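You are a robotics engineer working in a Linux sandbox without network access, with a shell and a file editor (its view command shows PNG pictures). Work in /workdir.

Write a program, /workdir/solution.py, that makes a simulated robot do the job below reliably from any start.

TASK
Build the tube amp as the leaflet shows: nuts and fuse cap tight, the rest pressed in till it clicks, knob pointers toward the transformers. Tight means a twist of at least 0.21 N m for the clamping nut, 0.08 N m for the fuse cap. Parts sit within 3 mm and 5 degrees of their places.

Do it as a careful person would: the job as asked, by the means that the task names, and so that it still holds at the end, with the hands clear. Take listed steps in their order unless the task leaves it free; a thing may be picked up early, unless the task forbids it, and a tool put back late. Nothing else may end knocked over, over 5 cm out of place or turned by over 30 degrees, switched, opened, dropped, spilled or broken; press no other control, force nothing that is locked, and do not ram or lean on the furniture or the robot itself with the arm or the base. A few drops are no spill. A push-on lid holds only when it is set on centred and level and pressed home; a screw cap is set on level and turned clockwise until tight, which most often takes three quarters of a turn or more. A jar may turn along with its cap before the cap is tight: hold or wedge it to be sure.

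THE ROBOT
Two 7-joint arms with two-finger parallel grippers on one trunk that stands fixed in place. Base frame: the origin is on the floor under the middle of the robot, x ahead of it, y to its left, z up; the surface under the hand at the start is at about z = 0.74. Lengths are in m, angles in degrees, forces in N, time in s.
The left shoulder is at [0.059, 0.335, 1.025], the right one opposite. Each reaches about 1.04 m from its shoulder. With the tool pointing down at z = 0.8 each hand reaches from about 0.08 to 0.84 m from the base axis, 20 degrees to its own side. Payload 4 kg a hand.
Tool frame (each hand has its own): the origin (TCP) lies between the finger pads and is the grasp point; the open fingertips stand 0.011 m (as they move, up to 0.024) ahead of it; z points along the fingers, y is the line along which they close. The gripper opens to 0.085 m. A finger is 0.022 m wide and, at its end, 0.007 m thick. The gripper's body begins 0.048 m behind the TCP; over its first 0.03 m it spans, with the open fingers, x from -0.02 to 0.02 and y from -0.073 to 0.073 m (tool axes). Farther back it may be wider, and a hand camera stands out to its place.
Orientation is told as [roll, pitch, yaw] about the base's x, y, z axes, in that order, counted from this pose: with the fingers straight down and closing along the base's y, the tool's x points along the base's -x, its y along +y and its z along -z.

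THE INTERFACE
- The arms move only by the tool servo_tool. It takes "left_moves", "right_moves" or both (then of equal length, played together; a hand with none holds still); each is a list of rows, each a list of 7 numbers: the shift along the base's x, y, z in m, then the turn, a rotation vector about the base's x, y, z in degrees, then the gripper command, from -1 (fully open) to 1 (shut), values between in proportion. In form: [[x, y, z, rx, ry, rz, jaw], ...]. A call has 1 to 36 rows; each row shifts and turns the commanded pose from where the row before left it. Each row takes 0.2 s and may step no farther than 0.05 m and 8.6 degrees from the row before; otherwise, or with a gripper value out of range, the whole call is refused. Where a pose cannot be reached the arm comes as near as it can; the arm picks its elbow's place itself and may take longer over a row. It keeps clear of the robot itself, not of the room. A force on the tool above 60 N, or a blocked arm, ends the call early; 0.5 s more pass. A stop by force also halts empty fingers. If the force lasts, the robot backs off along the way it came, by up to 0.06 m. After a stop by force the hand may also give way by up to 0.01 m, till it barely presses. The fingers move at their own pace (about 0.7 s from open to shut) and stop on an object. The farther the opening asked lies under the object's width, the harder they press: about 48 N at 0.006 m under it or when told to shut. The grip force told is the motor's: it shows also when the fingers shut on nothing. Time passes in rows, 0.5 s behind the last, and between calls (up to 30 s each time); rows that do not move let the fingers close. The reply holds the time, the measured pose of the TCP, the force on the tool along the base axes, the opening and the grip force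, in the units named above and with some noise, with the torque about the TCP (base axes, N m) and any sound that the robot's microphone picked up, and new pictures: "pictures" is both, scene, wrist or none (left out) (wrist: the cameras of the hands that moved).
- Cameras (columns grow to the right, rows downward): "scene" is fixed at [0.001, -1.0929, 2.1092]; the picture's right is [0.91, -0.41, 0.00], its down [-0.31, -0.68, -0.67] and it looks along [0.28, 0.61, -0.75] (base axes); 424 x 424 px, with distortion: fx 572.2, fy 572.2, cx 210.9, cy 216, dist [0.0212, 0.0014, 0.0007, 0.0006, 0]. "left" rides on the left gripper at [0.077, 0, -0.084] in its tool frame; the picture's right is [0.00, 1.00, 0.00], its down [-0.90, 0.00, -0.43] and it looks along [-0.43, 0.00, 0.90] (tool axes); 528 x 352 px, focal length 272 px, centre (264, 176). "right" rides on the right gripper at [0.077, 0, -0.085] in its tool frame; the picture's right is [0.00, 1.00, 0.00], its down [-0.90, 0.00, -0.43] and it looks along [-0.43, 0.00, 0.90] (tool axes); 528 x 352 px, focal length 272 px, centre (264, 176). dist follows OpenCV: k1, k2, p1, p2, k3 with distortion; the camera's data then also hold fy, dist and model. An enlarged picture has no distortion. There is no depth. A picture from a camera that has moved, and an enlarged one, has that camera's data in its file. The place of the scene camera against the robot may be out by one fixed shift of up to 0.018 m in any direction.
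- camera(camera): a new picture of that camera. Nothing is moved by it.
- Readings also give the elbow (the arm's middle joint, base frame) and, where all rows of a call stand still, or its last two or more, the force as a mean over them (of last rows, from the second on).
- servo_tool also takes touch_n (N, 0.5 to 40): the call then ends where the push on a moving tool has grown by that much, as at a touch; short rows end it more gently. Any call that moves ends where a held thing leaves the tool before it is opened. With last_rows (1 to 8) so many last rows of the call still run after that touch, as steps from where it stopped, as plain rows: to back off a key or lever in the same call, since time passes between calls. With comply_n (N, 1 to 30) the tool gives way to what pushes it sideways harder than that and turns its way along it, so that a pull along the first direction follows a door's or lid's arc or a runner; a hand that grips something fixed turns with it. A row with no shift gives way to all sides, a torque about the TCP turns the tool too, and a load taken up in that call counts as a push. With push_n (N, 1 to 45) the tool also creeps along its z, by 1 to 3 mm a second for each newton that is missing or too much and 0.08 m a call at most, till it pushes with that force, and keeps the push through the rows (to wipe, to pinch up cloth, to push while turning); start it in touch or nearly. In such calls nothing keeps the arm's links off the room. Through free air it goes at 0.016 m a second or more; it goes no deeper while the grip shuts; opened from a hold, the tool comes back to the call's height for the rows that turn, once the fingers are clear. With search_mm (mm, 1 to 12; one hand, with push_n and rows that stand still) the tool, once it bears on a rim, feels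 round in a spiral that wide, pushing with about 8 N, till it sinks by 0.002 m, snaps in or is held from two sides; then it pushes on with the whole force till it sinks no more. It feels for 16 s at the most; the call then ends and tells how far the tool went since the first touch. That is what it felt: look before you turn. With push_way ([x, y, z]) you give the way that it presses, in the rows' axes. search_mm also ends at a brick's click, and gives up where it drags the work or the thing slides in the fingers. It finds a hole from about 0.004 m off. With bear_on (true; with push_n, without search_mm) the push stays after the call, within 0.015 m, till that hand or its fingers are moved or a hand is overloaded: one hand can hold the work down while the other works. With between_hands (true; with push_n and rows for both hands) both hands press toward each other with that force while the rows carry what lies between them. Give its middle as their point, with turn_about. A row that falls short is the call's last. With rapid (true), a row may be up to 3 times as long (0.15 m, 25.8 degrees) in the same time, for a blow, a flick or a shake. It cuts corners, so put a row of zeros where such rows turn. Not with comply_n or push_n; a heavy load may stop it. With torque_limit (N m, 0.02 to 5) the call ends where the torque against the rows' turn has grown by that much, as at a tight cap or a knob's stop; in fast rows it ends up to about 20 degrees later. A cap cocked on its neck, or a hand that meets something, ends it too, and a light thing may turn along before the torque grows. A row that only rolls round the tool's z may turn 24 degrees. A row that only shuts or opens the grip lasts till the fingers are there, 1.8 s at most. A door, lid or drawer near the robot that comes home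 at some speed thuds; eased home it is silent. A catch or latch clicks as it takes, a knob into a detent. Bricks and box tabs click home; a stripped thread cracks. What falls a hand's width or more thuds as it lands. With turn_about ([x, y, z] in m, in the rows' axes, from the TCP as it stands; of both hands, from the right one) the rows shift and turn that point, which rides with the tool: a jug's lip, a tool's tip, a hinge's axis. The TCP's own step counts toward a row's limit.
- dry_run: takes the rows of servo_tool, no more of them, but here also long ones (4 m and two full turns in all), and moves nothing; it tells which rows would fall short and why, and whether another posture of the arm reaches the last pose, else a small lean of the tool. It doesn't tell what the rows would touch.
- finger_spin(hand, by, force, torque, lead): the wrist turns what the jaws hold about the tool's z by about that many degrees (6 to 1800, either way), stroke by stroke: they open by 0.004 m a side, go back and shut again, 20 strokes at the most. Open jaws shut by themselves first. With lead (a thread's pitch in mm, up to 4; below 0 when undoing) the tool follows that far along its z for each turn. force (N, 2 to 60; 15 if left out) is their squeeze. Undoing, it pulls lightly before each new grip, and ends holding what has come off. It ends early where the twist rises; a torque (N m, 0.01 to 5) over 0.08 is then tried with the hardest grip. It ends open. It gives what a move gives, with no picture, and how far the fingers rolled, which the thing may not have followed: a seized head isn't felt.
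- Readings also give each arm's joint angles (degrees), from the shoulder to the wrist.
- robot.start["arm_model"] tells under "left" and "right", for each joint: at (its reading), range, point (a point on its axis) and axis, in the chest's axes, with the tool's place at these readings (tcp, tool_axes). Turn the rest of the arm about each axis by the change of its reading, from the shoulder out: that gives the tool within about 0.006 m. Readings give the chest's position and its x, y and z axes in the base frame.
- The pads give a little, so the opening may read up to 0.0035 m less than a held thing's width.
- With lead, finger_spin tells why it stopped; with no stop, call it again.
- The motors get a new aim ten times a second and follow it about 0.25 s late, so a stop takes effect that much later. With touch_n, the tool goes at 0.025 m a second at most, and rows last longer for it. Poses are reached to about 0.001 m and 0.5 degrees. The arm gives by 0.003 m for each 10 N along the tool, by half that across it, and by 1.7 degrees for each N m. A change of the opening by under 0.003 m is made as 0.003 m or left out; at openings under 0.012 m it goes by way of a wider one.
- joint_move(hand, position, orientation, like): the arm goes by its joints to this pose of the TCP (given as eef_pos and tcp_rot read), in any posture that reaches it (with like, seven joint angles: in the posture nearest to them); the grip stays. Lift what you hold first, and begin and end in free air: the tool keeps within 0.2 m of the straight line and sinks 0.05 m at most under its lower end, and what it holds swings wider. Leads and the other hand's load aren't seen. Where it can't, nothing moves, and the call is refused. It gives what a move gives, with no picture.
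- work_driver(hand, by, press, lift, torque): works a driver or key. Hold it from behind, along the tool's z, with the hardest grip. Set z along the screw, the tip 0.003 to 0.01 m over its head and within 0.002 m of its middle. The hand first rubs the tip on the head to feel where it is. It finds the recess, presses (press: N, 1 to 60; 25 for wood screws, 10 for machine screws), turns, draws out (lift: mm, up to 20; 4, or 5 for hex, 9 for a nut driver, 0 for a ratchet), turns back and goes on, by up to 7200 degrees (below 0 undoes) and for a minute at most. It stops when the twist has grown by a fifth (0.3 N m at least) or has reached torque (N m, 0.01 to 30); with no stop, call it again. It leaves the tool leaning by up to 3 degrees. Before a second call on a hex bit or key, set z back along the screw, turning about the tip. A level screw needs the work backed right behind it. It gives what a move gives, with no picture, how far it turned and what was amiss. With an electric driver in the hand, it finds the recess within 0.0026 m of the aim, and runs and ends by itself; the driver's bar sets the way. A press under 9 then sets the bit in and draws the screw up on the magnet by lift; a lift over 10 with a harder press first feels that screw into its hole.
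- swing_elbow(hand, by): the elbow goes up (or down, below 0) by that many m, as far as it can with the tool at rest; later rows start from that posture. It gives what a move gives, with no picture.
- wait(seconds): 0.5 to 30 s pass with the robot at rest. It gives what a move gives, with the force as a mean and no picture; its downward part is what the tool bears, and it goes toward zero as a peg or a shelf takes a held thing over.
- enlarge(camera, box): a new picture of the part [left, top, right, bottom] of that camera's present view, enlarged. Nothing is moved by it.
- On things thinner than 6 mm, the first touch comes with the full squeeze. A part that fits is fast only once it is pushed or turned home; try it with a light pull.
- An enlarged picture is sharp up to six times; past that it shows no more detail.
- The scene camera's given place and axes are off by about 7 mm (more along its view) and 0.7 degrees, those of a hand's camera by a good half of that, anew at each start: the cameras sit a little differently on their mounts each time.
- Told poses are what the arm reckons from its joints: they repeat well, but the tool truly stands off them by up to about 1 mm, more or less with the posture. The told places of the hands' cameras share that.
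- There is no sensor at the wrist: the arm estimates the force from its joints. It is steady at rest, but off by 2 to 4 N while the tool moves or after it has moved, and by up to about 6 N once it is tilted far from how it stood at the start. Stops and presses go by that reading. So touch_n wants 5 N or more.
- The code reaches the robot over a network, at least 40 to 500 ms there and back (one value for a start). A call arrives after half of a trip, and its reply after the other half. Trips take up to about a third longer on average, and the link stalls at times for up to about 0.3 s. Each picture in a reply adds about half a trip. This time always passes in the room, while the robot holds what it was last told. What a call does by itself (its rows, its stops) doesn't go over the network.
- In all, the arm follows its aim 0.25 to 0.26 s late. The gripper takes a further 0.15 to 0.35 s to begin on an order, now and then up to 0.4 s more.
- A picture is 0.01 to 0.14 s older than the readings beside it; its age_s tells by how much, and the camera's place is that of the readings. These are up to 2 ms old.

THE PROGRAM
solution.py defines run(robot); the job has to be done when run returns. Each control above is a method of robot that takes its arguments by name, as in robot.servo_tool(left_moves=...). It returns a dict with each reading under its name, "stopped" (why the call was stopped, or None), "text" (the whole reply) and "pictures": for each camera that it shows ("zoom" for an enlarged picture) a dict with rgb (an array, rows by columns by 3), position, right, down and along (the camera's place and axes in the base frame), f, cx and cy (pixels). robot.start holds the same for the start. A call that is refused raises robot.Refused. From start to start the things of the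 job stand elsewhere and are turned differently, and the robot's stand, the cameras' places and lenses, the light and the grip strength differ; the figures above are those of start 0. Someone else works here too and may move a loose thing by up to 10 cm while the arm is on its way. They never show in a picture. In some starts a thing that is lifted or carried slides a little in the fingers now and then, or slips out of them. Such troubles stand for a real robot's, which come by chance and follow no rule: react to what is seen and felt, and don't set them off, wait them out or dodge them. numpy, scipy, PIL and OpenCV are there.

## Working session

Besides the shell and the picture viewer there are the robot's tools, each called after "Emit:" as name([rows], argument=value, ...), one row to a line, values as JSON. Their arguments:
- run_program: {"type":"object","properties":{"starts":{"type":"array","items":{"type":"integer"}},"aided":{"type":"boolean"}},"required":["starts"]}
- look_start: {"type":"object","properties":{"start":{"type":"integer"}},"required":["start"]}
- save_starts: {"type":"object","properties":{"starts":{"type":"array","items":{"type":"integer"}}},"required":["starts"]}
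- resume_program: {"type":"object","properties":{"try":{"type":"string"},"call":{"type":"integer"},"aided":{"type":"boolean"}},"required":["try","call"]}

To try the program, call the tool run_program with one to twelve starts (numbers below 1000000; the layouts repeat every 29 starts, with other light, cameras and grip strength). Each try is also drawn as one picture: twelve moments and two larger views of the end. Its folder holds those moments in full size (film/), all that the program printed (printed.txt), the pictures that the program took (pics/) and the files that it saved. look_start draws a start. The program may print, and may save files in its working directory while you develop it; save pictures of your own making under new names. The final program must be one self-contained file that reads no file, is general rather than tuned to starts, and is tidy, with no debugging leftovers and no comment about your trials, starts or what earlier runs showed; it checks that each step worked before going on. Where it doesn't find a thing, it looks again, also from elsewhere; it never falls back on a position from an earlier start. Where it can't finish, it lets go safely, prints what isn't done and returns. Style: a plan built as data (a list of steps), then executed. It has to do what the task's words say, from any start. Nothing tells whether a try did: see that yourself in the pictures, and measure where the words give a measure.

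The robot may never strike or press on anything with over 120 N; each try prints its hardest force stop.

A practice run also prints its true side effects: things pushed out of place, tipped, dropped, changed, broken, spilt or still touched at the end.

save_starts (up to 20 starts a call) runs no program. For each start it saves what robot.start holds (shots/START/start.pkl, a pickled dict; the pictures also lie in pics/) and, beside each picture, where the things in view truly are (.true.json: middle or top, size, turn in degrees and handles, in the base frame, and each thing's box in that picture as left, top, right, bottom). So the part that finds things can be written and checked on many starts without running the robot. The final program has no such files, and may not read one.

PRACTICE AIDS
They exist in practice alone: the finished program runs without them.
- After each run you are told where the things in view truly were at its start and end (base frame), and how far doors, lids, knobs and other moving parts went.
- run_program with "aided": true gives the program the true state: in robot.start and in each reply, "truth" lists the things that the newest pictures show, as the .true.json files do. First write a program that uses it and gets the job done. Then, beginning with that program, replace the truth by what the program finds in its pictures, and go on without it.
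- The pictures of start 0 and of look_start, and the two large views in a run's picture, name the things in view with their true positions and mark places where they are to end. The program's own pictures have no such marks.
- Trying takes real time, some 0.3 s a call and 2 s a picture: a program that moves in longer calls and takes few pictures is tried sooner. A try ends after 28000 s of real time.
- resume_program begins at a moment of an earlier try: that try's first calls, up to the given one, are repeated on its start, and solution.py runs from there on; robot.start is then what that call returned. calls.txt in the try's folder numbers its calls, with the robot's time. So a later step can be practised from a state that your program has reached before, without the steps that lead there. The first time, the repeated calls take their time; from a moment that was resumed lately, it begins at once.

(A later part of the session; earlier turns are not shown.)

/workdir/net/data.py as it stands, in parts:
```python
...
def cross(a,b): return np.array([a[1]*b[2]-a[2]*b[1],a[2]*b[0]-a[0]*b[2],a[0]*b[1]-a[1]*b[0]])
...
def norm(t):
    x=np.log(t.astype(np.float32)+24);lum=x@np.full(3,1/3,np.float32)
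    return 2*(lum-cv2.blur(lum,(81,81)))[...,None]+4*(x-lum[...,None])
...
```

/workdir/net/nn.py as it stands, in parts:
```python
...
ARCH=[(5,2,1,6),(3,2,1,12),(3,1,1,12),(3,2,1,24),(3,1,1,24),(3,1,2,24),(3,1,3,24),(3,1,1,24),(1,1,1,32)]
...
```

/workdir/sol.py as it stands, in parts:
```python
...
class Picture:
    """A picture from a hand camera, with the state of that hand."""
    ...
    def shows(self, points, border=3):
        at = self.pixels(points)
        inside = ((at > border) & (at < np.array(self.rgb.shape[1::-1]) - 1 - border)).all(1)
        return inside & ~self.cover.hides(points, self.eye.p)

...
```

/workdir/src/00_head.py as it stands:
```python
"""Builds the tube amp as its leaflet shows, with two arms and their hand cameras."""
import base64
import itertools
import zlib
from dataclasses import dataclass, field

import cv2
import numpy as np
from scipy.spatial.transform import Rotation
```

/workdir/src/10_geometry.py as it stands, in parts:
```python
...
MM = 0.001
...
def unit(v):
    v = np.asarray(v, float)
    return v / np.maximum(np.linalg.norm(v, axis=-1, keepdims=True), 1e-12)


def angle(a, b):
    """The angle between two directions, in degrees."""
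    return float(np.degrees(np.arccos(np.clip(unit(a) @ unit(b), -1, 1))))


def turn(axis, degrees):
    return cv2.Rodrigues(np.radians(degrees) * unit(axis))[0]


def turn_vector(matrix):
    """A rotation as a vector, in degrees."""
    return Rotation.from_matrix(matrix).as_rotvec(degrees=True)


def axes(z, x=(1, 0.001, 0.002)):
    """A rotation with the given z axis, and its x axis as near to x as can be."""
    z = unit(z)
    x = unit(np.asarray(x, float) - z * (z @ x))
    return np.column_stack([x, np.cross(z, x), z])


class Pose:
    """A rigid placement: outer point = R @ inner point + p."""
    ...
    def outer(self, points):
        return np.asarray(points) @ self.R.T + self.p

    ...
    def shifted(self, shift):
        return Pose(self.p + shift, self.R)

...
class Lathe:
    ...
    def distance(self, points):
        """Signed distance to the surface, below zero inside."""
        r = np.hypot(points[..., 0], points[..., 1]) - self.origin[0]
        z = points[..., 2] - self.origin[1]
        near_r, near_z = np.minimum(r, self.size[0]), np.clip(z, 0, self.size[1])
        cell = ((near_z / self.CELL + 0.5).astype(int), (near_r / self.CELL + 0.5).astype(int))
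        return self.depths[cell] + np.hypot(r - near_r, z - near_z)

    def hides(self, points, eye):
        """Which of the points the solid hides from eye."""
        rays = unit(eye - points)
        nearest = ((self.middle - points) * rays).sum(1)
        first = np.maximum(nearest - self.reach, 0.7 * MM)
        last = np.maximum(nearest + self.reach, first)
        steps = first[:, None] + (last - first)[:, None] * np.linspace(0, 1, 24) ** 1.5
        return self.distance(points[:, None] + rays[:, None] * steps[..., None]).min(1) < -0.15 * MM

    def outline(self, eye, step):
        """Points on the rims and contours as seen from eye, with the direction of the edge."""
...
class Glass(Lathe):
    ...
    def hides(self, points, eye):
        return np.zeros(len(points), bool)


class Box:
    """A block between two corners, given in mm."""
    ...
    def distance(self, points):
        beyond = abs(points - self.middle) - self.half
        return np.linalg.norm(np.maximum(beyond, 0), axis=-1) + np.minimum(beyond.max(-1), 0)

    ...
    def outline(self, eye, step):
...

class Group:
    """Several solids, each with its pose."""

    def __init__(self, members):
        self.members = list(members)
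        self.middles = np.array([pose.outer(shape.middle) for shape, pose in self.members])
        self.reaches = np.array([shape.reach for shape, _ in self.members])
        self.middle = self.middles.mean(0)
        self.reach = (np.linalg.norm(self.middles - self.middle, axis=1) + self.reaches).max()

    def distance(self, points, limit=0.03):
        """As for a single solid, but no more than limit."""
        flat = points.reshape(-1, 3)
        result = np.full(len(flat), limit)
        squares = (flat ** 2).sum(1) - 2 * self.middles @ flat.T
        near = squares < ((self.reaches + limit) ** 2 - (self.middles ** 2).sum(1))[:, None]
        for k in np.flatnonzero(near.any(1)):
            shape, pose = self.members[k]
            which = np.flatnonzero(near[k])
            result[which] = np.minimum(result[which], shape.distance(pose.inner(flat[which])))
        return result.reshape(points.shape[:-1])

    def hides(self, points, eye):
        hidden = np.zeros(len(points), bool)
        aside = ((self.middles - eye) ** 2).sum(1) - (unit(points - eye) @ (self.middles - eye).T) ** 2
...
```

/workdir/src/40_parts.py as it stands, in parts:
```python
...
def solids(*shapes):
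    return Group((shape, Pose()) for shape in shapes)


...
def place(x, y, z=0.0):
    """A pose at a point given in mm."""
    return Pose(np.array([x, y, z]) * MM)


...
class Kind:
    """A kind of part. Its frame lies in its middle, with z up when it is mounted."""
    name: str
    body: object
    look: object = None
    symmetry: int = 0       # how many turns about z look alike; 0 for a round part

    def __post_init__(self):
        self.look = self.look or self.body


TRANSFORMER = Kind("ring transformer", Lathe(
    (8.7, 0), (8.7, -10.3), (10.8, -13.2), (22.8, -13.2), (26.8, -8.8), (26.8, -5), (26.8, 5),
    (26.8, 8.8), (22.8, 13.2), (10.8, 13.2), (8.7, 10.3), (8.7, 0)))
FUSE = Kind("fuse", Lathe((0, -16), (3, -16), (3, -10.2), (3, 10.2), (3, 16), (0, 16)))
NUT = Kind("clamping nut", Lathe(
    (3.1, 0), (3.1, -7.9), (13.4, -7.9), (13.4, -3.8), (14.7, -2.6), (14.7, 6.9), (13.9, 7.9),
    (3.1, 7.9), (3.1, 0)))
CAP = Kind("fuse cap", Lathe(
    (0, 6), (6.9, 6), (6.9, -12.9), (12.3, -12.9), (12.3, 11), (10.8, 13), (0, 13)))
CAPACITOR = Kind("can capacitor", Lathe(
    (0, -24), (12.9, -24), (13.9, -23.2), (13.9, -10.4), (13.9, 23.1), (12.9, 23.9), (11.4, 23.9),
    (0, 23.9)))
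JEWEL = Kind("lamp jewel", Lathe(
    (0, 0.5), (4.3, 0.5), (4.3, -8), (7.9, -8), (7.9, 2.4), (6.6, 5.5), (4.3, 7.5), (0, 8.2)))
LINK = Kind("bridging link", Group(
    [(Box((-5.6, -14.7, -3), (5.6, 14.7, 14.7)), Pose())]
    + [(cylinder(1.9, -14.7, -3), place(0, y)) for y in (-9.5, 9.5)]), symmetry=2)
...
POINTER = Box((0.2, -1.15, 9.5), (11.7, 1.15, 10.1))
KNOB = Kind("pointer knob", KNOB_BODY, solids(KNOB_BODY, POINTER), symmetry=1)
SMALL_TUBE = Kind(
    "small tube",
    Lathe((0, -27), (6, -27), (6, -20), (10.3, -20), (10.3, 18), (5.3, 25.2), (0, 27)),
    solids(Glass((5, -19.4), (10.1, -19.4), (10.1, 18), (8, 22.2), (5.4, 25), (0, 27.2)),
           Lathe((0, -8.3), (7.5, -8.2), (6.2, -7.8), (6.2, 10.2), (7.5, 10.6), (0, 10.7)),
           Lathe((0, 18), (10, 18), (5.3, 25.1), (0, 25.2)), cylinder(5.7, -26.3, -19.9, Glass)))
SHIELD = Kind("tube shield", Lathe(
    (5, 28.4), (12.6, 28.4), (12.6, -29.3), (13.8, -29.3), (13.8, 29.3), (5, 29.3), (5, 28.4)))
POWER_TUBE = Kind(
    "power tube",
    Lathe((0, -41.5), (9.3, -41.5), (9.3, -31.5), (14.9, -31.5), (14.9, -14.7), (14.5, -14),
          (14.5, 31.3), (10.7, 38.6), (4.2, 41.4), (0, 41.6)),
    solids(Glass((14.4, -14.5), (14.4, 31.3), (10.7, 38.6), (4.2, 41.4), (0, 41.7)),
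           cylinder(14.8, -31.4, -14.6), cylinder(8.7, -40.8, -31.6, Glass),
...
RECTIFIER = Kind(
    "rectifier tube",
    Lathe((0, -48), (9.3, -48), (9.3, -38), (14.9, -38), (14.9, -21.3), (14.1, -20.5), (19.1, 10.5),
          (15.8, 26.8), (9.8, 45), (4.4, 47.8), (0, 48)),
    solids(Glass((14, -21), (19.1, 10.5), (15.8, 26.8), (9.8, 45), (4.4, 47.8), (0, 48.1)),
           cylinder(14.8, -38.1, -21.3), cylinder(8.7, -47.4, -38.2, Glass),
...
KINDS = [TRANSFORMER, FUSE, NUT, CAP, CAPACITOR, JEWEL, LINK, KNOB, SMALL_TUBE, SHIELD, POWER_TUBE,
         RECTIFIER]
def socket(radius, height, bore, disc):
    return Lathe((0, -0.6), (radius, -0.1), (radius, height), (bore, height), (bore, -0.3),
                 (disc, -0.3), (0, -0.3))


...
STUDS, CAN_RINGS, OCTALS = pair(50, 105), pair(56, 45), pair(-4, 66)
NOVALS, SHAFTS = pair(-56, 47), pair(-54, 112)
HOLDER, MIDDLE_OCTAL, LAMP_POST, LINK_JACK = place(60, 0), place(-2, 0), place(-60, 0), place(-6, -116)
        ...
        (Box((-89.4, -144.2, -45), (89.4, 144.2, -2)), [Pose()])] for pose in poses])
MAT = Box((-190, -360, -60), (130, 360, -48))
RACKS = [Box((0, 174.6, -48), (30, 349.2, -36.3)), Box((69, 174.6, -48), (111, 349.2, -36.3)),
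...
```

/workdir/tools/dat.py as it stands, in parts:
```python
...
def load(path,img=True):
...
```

View /workdir/pics/lf.png

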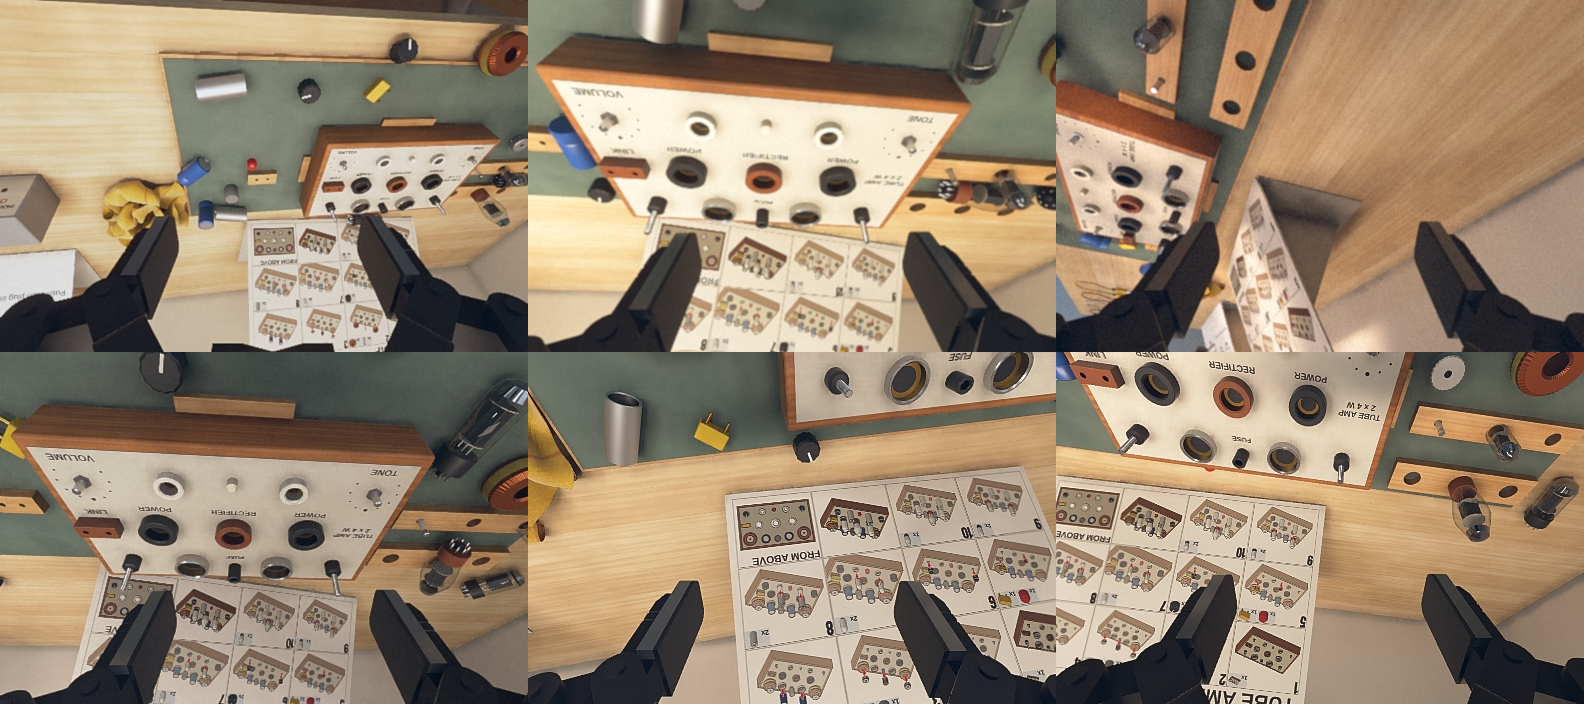

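```bash
cd /workdir; cat > src/20_hand.py <<'E'
# ---------------------------------------------------------------- the hand

FULL_OPENING = 0.085
PAD_LENGTH, PAD_HALF_WIDTH = 0.0375, 0.011
DOWN = np.diag([-1.0, 1.0, -1.0])       # the tool's axes at no roll, pitch or yaw
CAMERA = Pose([0.076, 0, -0.0845], axes([-0.43, 0, 0.903], Y))


def fingertip(opening):
    """How far the fingertips stand ahead of the TCP: they swing forward as they close."""
    return np.sqrt(0.0571 ** 2 - (0.0376 - (FULL_OPENING - opening) / 2) ** 2) - 0.032


def finger_poses(opening):
    """The two fingers in the tool frame: origin at the tip of the pad's face, y outward."""
    return [Pose([0, side * opening / 2, fingertip(opening)], np.diag([side, side, 1]))
            for side in (1, -1)]


FINGER_BLOCKS = [Box((-11.3, 0, -39), (11.3, 8.5, 0.3)), Box((-12, 6, -40), (12, 14, -12)),
                 Box((-20, 0, -100), (20, 32, -38))]


def hand_shadow(opening):
    """The parts of the hand that come into its own camera's view."""
    return Group((block, pose) for pose in finger_poses(opening) for block in FINGER_BLOCKS)


def balls(xs, ys, zs, radius):
    """Balls at all combinations of these coordinates, as rows of x, y, z and radius; given in mm."""
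    return np.array(list(itertools.product(xs, ys, zs, [radius]))) * MM


def carried(spheres, pose):
    return np.column_stack([pose.outer(spheres[:, :3]), spheres[:, 3]])


FINGER_BALLS = np.vstack([
    balls([-10.5, -5, 0, 5, 10.5], [0, 7], [0], 0), balls([-7.5, 0, 7.5], [3.6], [-5, -12, -20, -30], 3.6),
    balls([-3, 3], [8.5], [-11, -20, -30], 5), balls([-7, 7], [9, 18], [-46], 8),
    balls([-7, 7], [25], [-52], 9)])
BODY_BALLS = np.vstack([
    balls([0], [0], [-68], 20), balls([0], [-22, 22], [-80], 21), balls([-8, 8], [-56, 56], [-72], 14),
    balls([0], [0], [-122, -160, -200, -240], 44), balls([0], [0], [-280, -310], 58),
    balls([-42], [0], [-100], 28), balls([52], [0], [-115], 16), balls([79], [0], [-99], 25),
    balls([60], [-30, 0, 30], [-153], 28)])


@functools.lru_cache(maxsize=None)
def hand_balls(opening):
    """The room that the hand takes up, in the tool frame."""
    return np.vstack([carried(FINGER_BALLS, pose) for pose in finger_poses(opening)] + [BODY_BALLS])


def clearance(obstacles, spheres, limit=0.03):
    """The gap between balls and a Group, up to limit; one for each set along the leading axes."""
    radii = spheres[..., 3]
    return np.minimum((obstacles.distance(spheres[..., :3], limit + radii) - radii).min(-1), limit)
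E
python3 - <<'E'
import re
p='/workdir/src/10_geometry.py';s=open(p).read()
a=s.index('    def distance(self, points, limit=0.03):');b=s.index('    def hides(self, points, eye):',a)
s=s[:a]+'''    def distance(self, points, limit=0.03):
        """As for a single solid, but no more than limit, which may differ from point to point."""
        flat = points.reshape(-1, 3)
        result = np.broadcast_to(limit, points.shape[:-1]).astype(float).ravel()
        apart = np.sqrt(abs((flat ** 2).sum(1) - 2 * self.middles @ flat.T
                            + (self.middles ** 2).sum(1)[:, None]))
        near = apart < self.reaches[:, None] + result
        for k in np.flatnonzero(near.any(1)):
            shape, pose = self.members[k]
            which = np.flatnonzero(near[k])
            result[which] = np.minimum(result[which], shape.distance(pose.inner(flat[which])))
        return result.reshape(points.shape[:-1])

'''+s[b:]
s=s.replace('''    """Several solids, each with its pose."""

    def __init__(self, members):
        self.members = list(members)
''','''    """Several solids, each with its pose."""

    def __init__(self, members):
        self.members = []
        for shape, pose in members:
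            inner = shape.members if isinstance(shape, Group) else [(shape, Pose())]
            self.members += [(solid, pose @ offset) for solid, offset in inner]
''')
open(p,'w').write(s)
p='/workdir/src/00_head.py';s=open(p).read().replace('import itertools','import functools\nimport itertools');open(p,'w').write(s)
E
cat > src/50_arm.py <<'E'
# ---------------------------------------------------------------- the arms

JOINT_LIMITS = np.array([175, 126, 175, 145, 175, 117, 175])
UPPER_ARM, FOREARM, WRIST_TO_TCP, LINK_RADIUS = 0.4208, 0.3143, 0.3095, 0.07
SWIVELS = np.arange(-90, 91, 10)        # the elbow's way round, from straight up to the outside
HALF_TURN = np.diag([-1.0, -1.0, 1.0])


def euler_zyz(matrices):
    """Both sets of z-y-z angles for each rotation."""
    found = []
    for sign in (1, -1):
        m = matrices * sign
        found.append([np.arctan2(m[..., 1, 2], m[..., 0, 2]),
                      np.arccos(np.clip(matrices[..., 2, 2], -1, 1)) * sign,
                      np.arctan2(m[..., 2, 1], -m[..., 2, 0])])
    return np.degrees(np.moveaxis(found, 1, -1))


class Linkage:
    """An arm's kinematics, good to about a centimetre: enough to choose postures by."""

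    def __init__(self, shoulder, sign):
        self.shoulder, self.sign = shoulder, sign
        self.signs = np.array([-sign, 1, sign, 1, sign, 1, sign])

    def links(self, postures):
        """The elbow, the wrist and the tool's axes at each posture."""
        angles = np.radians(postures * self.signs)
        upper = Rotation.from_euler("ZYZ", angles[:, :3]).as_matrix()
        fore = upper @ Rotation.from_rotvec(np.outer(angles[:, 3], Y)).as_matrix()
        tool = fore @ Rotation.from_euler("ZYZ", angles[:, 4:]).as_matrix() @ HALF_TURN
        elbow = self.shoulder + UPPER_ARM * upper[:, :, 2]
        return elbow, elbow + FOREARM * fore[:, :, 2], tool

    def tools(self, postures):
        _, wrists, tools = self.links(postures)
        return [Pose(wrist + WRIST_TO_TCP * tool[:, 2], tool) for wrist, tool in zip(wrists, tools)]

    def balls(self, postures):
        """The room that the upper arm and the forearm take up at each posture."""
        elbow, wrist, _ = self.links(postures)
        points = [self.shoulder + (elbow - self.shoulder) * k for k in (0.4, 0.6, 0.8, 1)]
        points += [elbow + (wrist - elbow) * k for k in (0.25, 0.5, 0.75)]
        return np.dstack([np.stack(points, 1), np.full((len(elbow), len(points)), LINK_RADIUS)])

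    def postures(self, tool):
        """Joint angles for a tool pose, for all swivels and branches; None if it is out of reach."""
        span = tool.p - WRIST_TO_TCP * tool.z - self.shoulder
        length = np.linalg.norm(span)
        if not 0.25 < length < UPPER_ARM + FOREARM - 0.006:
            return None
        up, outward, ahead = axes(span, Z).T
        along = (UPPER_ARM ** 2 - FOREARM ** 2 + length ** 2) / (2 * length)
        swivel = np.radians(SWIVELS)[:, None]
        aside = np.cos(swivel) * up - np.sin(swivel) * outward * self.sign
        upper = (along * ahead + np.sqrt(UPPER_ARM ** 2 - along ** 2) * aside) / UPPER_ARM
        fore = (span - UPPER_ARM * upper) / FOREARM
        hinge = unit(np.cross(upper, fore))
        upper_axes, fore_axes = (np.stack([np.cross(hinge, z), hinge, z], 2) for z in (upper, fore))
        bend = np.full((len(SWIVELS), 1), angle(upper[0], fore[0]))
        wrists = euler_zyz(fore_axes.transpose(0, 2, 1) @ tool.R @ HALF_TURN)
        return np.vstack([np.hstack([shoulder, bend, wrist]) for shoulder in euler_zyz(upper_axes)
                          for wrist in wrists]) * self.signs

    @staticmethod
    def strain(postures):
        """A cost for each posture from postures(): near a limit, stretched, or with the elbow down."""
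        margin = (JOINT_LIMITS - abs(postures)).min(1)
        cost = np.maximum(25 - margin, 0) ** 2 / 150 + np.maximum(30 - postures[:, 3], 0) / 10
        cost += np.tile((SWIVELS - 10) / 60, 4) ** 2 + np.maximum(15 - abs(postures[:, 5]), 0) / 20
        return np.where(margin > 4, cost, np.inf)


class Trouble(Exception):
    """Something did not go as it should."""


class Arm:
    """One arm, with its gripper and its camera."""

    def __init__(self, robot, side):
        self.robot, self.side = robot, side
        self.sign = 1 if side == "left" else -1
        chest = np.array(robot.start["chest position"])
        self.linkage = Linkage(chest + [0.06, 0.33 * self.sign, 0], self.sign)
        self.mount = Pose()         # where the camera truly sits against its told place
        self.chassis = None         # where this arm sees the chassis
        self.jaw = -1.0
        self.load = None            # the part in the fingers, with its pose in the tool frame
        self.read(robot.start)
        self.aim = self.tool

    def read(self, reply):
        turned = Rotation.from_euler("xyz", reply[self.side + "_tcp_rot"], degrees=True)
        self.tool = Pose(reply[self.side + "_eef_pos"], turned.as_matrix() @ DOWN)
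        self.joints = np.array(reply[self.side + "_joint angles"])
        self.opening = reply[self.side + "_width"]
        self.force = np.array(reply[self.side + "_force"])
        self.stopped, self.text = reply["stopped"], reply["text"]
        if self.stopped:
            self.aim = self.tool

    def balls(self):
        """The room that the hand and its load take up, in the tool frame."""
        spheres = hand_balls(round(self.opening, 3))
        if self.load is None:
            return spheres
        return np.vstack([spheres, carried(self.load.kind.skin, self.load.pose)])

    def rows(self, rows, **options):
        """Runs rows of shifts and turns; tells whether all of them were done."""
        rows = [[*map(float, row), self.jaw] for row in rows]
        for first in range(0, len(rows), 36):
            moves = {self.side + "_moves": rows[first:first + 36]}
            self.read(self.robot.servo_tool(**moves, **options))
            if self.stopped:
                return False
        return True

    def slide(self, goal, step=0.02, rest=0, **options):
        """Moves the tool straight to goal and lets it rest for so many rows."""
        change = np.concatenate([goal.p - self.aim.p, turn_vector(goal.R @ self.aim.R.T)])
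        count = int(max(np.linalg.norm(change[:3]) / step, np.linalg.norm(change[3:]) / 7)) + 1
        self.aim = goal
        return self.rows([change / count] * count + [np.zeros(6)] * rest, **options)

    def swing(self, goal, posture):
        """Moves by the joints."""
        angles = Rotation.from_matrix(goal.R @ DOWN).as_euler("xyz", degrees=True)
        try:
            reply = self.robot.joint_move(hand=self.side, position=goal.p.tolist(),
                                          orientation=angles.tolist(), like=posture.tolist())
        except self.robot.Refused as reason:
            raise Trouble(f"the {self.side} arm cannot go there: {reason}") from None
        self.aim = goal
        self.read(reply)
        if self.stopped:
            raise Trouble(f"the {self.side} arm was stopped: {self.stopped}")

    def grip(self, opening):
        self.jaw = float(np.clip(1 - 2 * opening / FULL_OPENING, -1, 1))
        self.rows([np.zeros(6)])

    def rest(self):
        self.read(self.robot.wait(seconds=0.5))

    def photo(self, target=None, span=None):
        """A picture; with a target, enlarged so that its height takes in span there."""
        if target is None:
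            data = self.robot.camera(camera=self.side)["pictures"][self.side]
        else:
            local = (self.tool @ CAMERA @ self.mount).inner(target)
            half = np.clip(FOCAL * span / 2 / local[2] / PICTURE[1], 1 / 12, 0.5) * PICTURE
            centre = np.clip(PICTURE / 2 + FOCAL * local[:2] / local[2], half, PICTURE - half)
            box = np.rint([*(centre - half), *(centre + half)]).astype(int).tolist()
            data = self.robot.enlarge(camera=self.side, box=box)["pictures"]["zoom"]
        return Picture(data, self.side, self.tool, self.opening, self.mount)
E
sed -i 's/^CAMERA = Pose.*/&\nPICTURE, FOCAL = np.array([528, 352]), 272/' src/20_hand.py; cat build.py; cat net/t1.log
```

```text
import glob,sys
out='\n\n'.join(open(f).read().rstrip('\n')+'\n' for f in sorted(glob.glob('/workdir/src/[0-9]*.py')))
open(sys.argv[1] if len(sys.argv)>1 else '/workdir/sol.py','w').write(out)
20 6s h 2.388 fp 0.005 off 2.324 ang 39.956 sg 0.450 | val h 2.530 fp 0.006 off 1.980 ang 34.743 sg 0.400
200 67s h 2.502 fp 0.181 off 2.600 ang 34.195 sg 0.282 | val h 1.982 fp 0.276 off 2.780 ang 31.058 sg 0.226
1000 325s h 0.956 fp 0.187 off 2.132 ang 24.969 sg 0.150 | val h 0.557 fp 0.110 off 1.980 ang 20.127 sg 0.105
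```

```bash
cd /workdir; python3 - <<'E'
p='/workdir/src/40_parts.py';s=open(p).read()
s=s.replace('''    name: str
    body: object
    look: object = None
    symmetry: int = 0       # how many turns about z look alike; 0 for a round part

    def __post_init__(self):
        self.look = self.look or self.body
''','''    name: str
    widths: tuple           # across the faces that the fingers take, in mm: along y, then along x
    waist: tuple            # from where to where along z those faces run, in mm
    body: object
    look: object = None     # what a camera sees of it, where that is not its body
    symmetry: int = 0       # how many turns about z look alike; 0 for a round part

    def __post_init__(self):
        self.look = self.look or self.body
        points = self.body.outline(X, 6 * MM)[0]
        self.skin = np.column_stack([points, np.zeros(len(points))])
        self.bottom, self.top = points[:, 2].min(), points[:, 2].max()
''')
for n,w,r in [('ring transformer',(53.6,),(-8.8,8.8)),('fuse',(6,),(-16,16)),('clamping nut',(29.4,),(-7.9,6.9)),('fuse cap',(24.6,),(-12.9,11)),('can capacitor',(27.8,),(-23,23)),('lamp jewel',(15.8,),(-8,2.4)),('bridging link',(29.4,11.2),(-3,14.7)),('pointer knob',(27.2,),(-9.9,7.7))]:
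    s=s.replace(f'Kind("{n}", ',f'Kind("{n}", {w}, {r}, ')
s=s.replace('Kind("tube shield", ','Kind("tube shield", (27.6,), (-29, 29), ')
s=s.replace('    "small tube",\n','    "small tube", (20.6,), (-20, 18),\n').replace('    "power tube",\n','    "power tube", (29,), (-31, 31),\n').replace('    "rectifier tube",\n','    "rectifier tube", (38.2,), (2, 19),\n')
a=s.index('MAT = Box')
s=s[:a]+'''MAT_LEVEL, TABLE_LEVEL = -48 * MM, -60 * MM
FLOORS = solids(Box((-190, -360, -60), (130, 360, -48)), Box((-240, -900, -100), (600, 900, -60)))
FITTINGS = solids(                                          # racks and cleats on the mat
    Box((0, 174.6, -48), (30, 349.2, -36.3)), Box((69, 174.6, -48), (111, 349.2, -36.3)),
    Box((3, -250, -48), (27, -200, -36.3)),
    Box((-103, -45, -48), (103, 45, -40)), Box((-30, -158, -48), (30, 158, -40)))
SURROUNDINGS = solids(                                      # the walls, a cloth, other work
    Box((-900, 575, -100), (600, 700, 1200)), Box((440, -900, -100), (600, 700, 1200)),
    Box((30, -510, -60), (200, -380, -15)), Box((-240, -900, -60), (440, -560, 100)))

# The leaflet's frame lies in the middle of its lower edge, with z up the sheet and x into it.
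LEAFLET_LEAN = turn(Y, 30)
LEAFLET = Box((0, -210, 5), (1, 210, 302))
LEAFLET_LINES = solids(LEAFLET, *(Box((0, y, z), (0.1, y + 100.5, z + 87))
                                  for y in (-201, -100.5, 0, 100.5) for z in (12, 99, 186)))
LEAFLET_STAND = Box((0, -213, 0), (120, 213, 305))


# ---------------------------------------------------------------- the plan

@dataclass
class Step:
    """One part to mount."""
    kind: Kind
    socket: Pose
    height: float           # of the mounted part's underside above the plate, in mm
    depth: float            # how far above its seat the part first meets the socket, in mm
    torque: float = 0.0     # for a part that is screwed on, in N m; the others are pressed in

    @property
    def seat(self):
        return self.socket.shifted(Z * (self.height * MM - self.kind.bottom))


PLAN = [
    Step(FUSE, HOLDER, 1, 16),
    *(Step(TRANSFORMER, stud, 0, 36.6) for stud in STUDS),
    Step(CAP, HOLDER, 9.5, 24, torque=0.08),
    *(Step(NUT, stud, 26.5, 10, torque=0.21) for stud in STUDS),
    *(Step(CAPACITOR, ring, 0, 10) for ring in CAN_RINGS),
    Step(JEWEL, LAMP_POST, 0, 7.2),
    Step(LINK, LINK_JACK, 0, 11.7),
    *(Step(KNOB, shaft, 2.5, 9) for shaft in SHAFTS),
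    *(Step(SMALL_TUBE, noval, 0, 7) for noval in NOVALS),
    *(Step(SHIELD, noval, 0, 54) for noval in NOVALS),
    *(Step(POWER_TUBE, octal, 0.4, 10) for octal in OCTALS),
    Step(RECTIFIER, MIDDLE_OCTAL, 0.4, 10),
]
'''
open(p,'w').write(s)
p='/workdir/src/10_geometry.py';s=open(p).read()
s=s.replace('''class Group:''','''class Ball:
    """A sphere about the origin."""

    def __init__(self, radius):
        self.middle, self.reach = np.zeros(3), radius

    def distance(self, points):
        return np.linalg.norm(points, axis=-1) - self.reach


class Group:''')
open(p,'w').write(s)
E
cat > src/55_spotter.py <<'E'
# ---------------------------------------------------------------- spotting parts in a picture

LAYERS = [(5, 2, 1, 6), (3, 2, 1, 12), (3, 1, 1, 12), (3, 2, 1, 24), (3, 1, 1, 24), (3, 1, 2, 24),
          (3, 1, 3, 24), (3, 1, 1, 24), (1, 1, 1, 32)]      # kernel, stride, dilation, fields
LABELS = KINDS + [MIDDLE_OCTAL]
TILE_PIXEL, TILE_CELL = 0.75 * MM, 8


@dataclass(eq=False)
class Sighting:
    """Something seen along a ray, with a guess at its axis."""
    label: object
    score: float
    picture: Picture
    ray: np.ndarray
    line: np.ndarray        # the axis as an outer product, which has no sign
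    way: np.ndarray         # the evidence for its sign

    def miss(self, point):
        return np.linalg.norm(np.cross(point - self.picture.eye.p, self.ray))


class Spotter:
    """A small convolutional net whose kernels work in all four quarter turns.

    For each cell of a picture it tells which part has its middle there, and how its axis points.
    """

    def __init__(self):
        stream = io.BytesIO(zlib.decompress(base64.b85decode("".join(WEIGHTS.split()))))

        def take(*shape):
            scale = np.frombuffer(stream.read(4), np.float32)
            return np.frombuffer(stream.read(int(np.prod(shape))), np.int8).reshape(shape) * scale

        self.kernels, turns, before = [], 1, 3
        for size, _, _, fields in LAYERS:
            kernel = take(size, size, turns, before, fields)
            turned = np.stack([np.rot90(np.roll(kernel, k, 2), k) for k in range(4)], 4)
            self.kernels.append((turned.reshape(-1, 4 * fields), np.tile(take(fields), 4)))
            turns, before = 4, fields
        self.head = take(4 * before, len(LABELS) + 11), take(len(LABELS) + 11)

    def maps(self, tile):
        level = np.log(tile.astype(np.float32) + 24)
        grey = level.mean(2)
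        x = 2 * (grey - cv2.blur(grey, (81, 81)))[..., None] + 4 * (level - grey[..., None])
        for (size, stride, dilation, _), (kernel, bias) in zip(LAYERS, self.kernels):
            pad = dilation * (size // 2)
            padded = np.pad(x, ((pad, pad), (pad, pad), (0, 0)))
            windows = np.lib.stride_tricks.sliding_window_view(padded, (2 * pad + 1,) * 2, (0, 1))
            windows = windows[::stride, ::stride, :, ::dilation, ::dilation].transpose(0, 1, 3, 4, 2)
            y = (windows.reshape(-1, len(kernel)) @ kernel + bias).reshape(*windows.shape[:2], -1)
            x = np.maximum(y + x if y.shape == x.shape else y, 0)
        return x @ self.head[0] + self.head[1]

    def sightings(self, picture, target):
        """What the picture shows at about the distance of target."""
        eye = picture.eye
        view = axes(target - eye.p, eye.R[:, 0])
        focal = np.linalg.norm(target - eye.p) / TILE_PIXEL
        lens = np.array([[picture.f, 0, picture.centre[0]], [0, picture.f, picture.centre[1]], Z])
        onto = lens @ eye.R.T @ view @ np.diag([1, 1, focal])
        corners = np.linalg.solve(onto, [[0, PICTURE[0]] * 2, [0, 0, PICTURE[1], PICTURE[1]], [1] * 4])
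        corners = np.clip(corners[:2] / corners[2], -200, 200)
        first, size = corners.min(1), np.ptp(corners, axis=1).astype(int)
        onto = onto @ np.array([[0.5, 0, first[0] - 0.25], [0, 0.5, first[1] - 0.25], Z])
        tile = cv2.warpPerspective(picture.rgb, onto, (2 * size).tolist(), borderValue=(90, 90, 90),
                                   flags=cv2.WARP_INVERSE_MAP | cv2.INTER_LINEAR)
        maps = self.maps(cv2.resize(tile, size.tolist(), interpolation=cv2.INTER_AREA))
        heat = 0.5 + 0.5 * np.tanh(maps[..., :len(LABELS)] / 2)
        peaks = (heat > 0.2) & (heat == ndimage.maximum_filter(heat, (5, 5, 1)))
        found = []
        for row, column, k in np.argwhere(peaks):
            offset, way, line = np.split(maps[row, column, len(LABELS):], [2, 5])
            ray = unit(view @ [*(first + TILE_CELL * (offset + [column, row])), focal])
            if picture.shows(eye.p[None] + ray, 6)[0]:
                own = axes(ray, view[:, 0])
                line = own @ line[[[0, 1, 2], [1, 3, 4], [2, 4, 5]],] @ own.T
                found.append(Sighting(LABELS[k], heat[row, column, k], picture, ray, line, own @ way))
        return found


def meeting_point(sightings, level):
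    """Where the rays come closest; a single ray ends at the given height."""
    normal, known = np.outer(Z, Z) * 1e-3, Z * level * 1e-3
    for sighting in sightings:
        across = np.eye(3) - np.outer(sighting.ray, sighting.ray)
        normal, known = normal + across, known + across @ sighting.picture.eye.p
    return np.linalg.solve(normal, known)


def common_axis(sightings):
    axis = np.linalg.eigh(sum(s.line * s.score for s in sightings))[1][:, -1]
    return axis if sum(s.way * s.score for s in sightings) @ axis > 0 else -axis


def gather(sightings, level):
    """Splits sightings of one kind into those of the same thing; yields them with its place."""
    while sightings:
        options = []
        for two in itertools.combinations_with_replacement(sightings, 2):
            point = meeting_point(two, level)
            same = [s for s in sightings if s.miss(point) < 6 * MM]
            if same and -0.035 < point[2] - level < 0.13:
                worth = sum(s.score * (1 - (s.miss(point) / 0.009) ** 2) for s in same)
                options.append((worth - 3 * abs(point[2] - level), same))
        same = max(options, key=lambda option: option[0])[1]
        yield same, meeting_point(same, level)
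        sightings = [s for s in sightings if s not in same]
E
cat > net/pack.py <<'E'
import sys,pickle,zlib,base64,numpy as np
from nn import ARCH
P=pickle.load(open(sys.argv[1],'rb'));q=float(sys.argv[2]) if len(sys.argv)>2 else .1
out=b''
for k in [f'{c}{i}' for i in range(len(ARCH)) for c in 'wb']+['wh','bh']:
    v=P[k];s=v.std()*q if k[0]=='w' and k not in('w0','wh') else abs(v).max()/127
    s=max(s,abs(v).max()/127)
    out+=np.float32(s).tobytes()+np.rint(v/s).astype(np.int8).tobytes()
c=zlib.compressobj(9,zlib.DEFLATED,15,9,zlib.Z_HUFFMAN_ONLY);t=base64.b85encode(c.compress(out)+c.flush()).decode()
open('/workdir/src/99_weights.py','w').write('# ---------------------------------------------------------------- the spotter\'s learned weights\n\nWEIGHTS = """\n'+'\n'.join(t[i:i+100] for i in range(0,len(t),100))+'\n"""\n');print(len(t))
E
cat > src/00_head.py <<'E'
"""Builds the tube amp as its leaflet shows, with two arms and their hand cameras."""
import base64
import functools
import io
import itertools
import zlib
from dataclasses import dataclass, field

import cv2
import numpy as np
from scipy import ndimage
from scipy.optimize import least_squares
from scipy.spatial.transform import Rotation
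E
cd net; python3 pack.py t1.pkl; cd ..; python3 build.py; python3 -c "import sol;s=sol.Spotter();print([(k.name,len(k.skin),round(k.bottom,4)) for k in sol.KINDS])"; cat net/t1.log; cat tools/leaf0.py | head -30
```

```text
92280
[('ring transformer', 192, np.float64(-0.0132)), ('fuse', 50, np.float64(-0.016)), ('clamping nut', 83, np.float64(-0.0079)), ('fuse cap', 51, np.float64(-0.0129)), ('can capacitor', 83, np.float64(-0.024)), ('lamp jewel', 40, np.float64(-0.008)), ('bridging link', 76, np.float64(-0.0147)), ('pointer knob', 52, np.float64(-0.0099)), ('small tube', 48, np.float64(-0.027)), ('tube shield', 84, np.float64(-0.0293)), ('power tube', 71, np.float64(-0.0415)), ('rectifier tube', 113, np.float64(-0.048))]
20 6s h 2.388 fp 0.005 off 2.324 ang 39.956 sg 0.450 | val h 2.530 fp 0.006 off 1.980 ang 34.743 sg 0.400
200 67s h 2.502 fp 0.181 off 2.600 ang 34.195 sg 0.282 | val h 1.982 fp 0.276 off 2.780 ang 31.058 sg 0.226
1000 325s h 0.956 fp 0.187 off 2.132 ang 24.969 sg 0.150 | val h 0.557 fp 0.110 off 1.980 ang 20.127 sg 0.105
2000 649s h 0.574 fp 0.141 off 1.839 ang 19.336 sg 0.071 | val h 0.366 fp 0.085 off 1.686 ang 16.795 sg 0.079
from vis import *
path=[p for p in CAL if stno(p)==22][0];C=CAL[path][0];P=run_pics(path,('wide','cal','ov'))
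L=Pose([.788,-.078,.74],turn(Z,-5));print(C.inner(L.p))
T=L.outer([[0,.2,.13],[0,-.2,.13],[-.08,.2,0],[-.08,-.2,0],[.06,0,.25],[.06,.2,.25],[.06,-.2,.25],[-.08,0,0]])
P.sort(key=lambda p:-p.shows(T).sum())
best=[]
for sl in range(20,42,2):
  for x0 in np.arange(-.10,-.05,.003):
    F=L@Pose([x0,0,0],turn(Y,sl)); a,b=np.meshgrid(np.arange(.15,-.15,-.002),np.arange(.2,0.01,-.002));W=F.outer(np.stack([0*a,a,b],-1))
    I=[];Mk=[]
    for p in P[:6]:
        g=cv2.remap(p.rgb,p.pixels(W).astype(np.float32),None,cv2.INTER_LINEAR).mean(2);g=g/cv2.GaussianBlur(g+1,(0,0),5)-1
        I.append(g);Mk.append(p.shows(W.reshape(-1,3)).reshape(a.shape))
    I=np.array(I)*Mk; best.append((((I.sum(0)**2-(I**2).sum(0)).sum())/(I**2).sum(),sl,x0))
best.sort(reverse=True);print(best[:6]);_,sl,x0=best[0]
F=L@Pose([x0,0,0],turn(Y,sl)); a,b=np.meshgrid(np.arange(.26,-.26,-.001),np.arange(.36,-.03,-.001));W=F.outer(np.stack([0*a,a,b],-1))
ims=[]
for p in P[:4]:
    im=cv2.resize(cv2.remap(p.rgb,p.pixels(W).astype(np.float32),None,cv2.INTER_LINEAR)[...,::-1],None,fx=1.5,fy=1.5)
    for y in range(-250,251,50): cv2.putText(im,f'|{y}',(int((260-y)*1.5)-2,575),0,.4,(0,0,255),1)
    for z in range(0,351,50): cv2.putText(im,f'_{z}',(0,int((360-z)*1.5)-2),0,.4,(0,0,255),1)
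    ims.append(im)
mont(ims,'/tmp/m.png',2)
```

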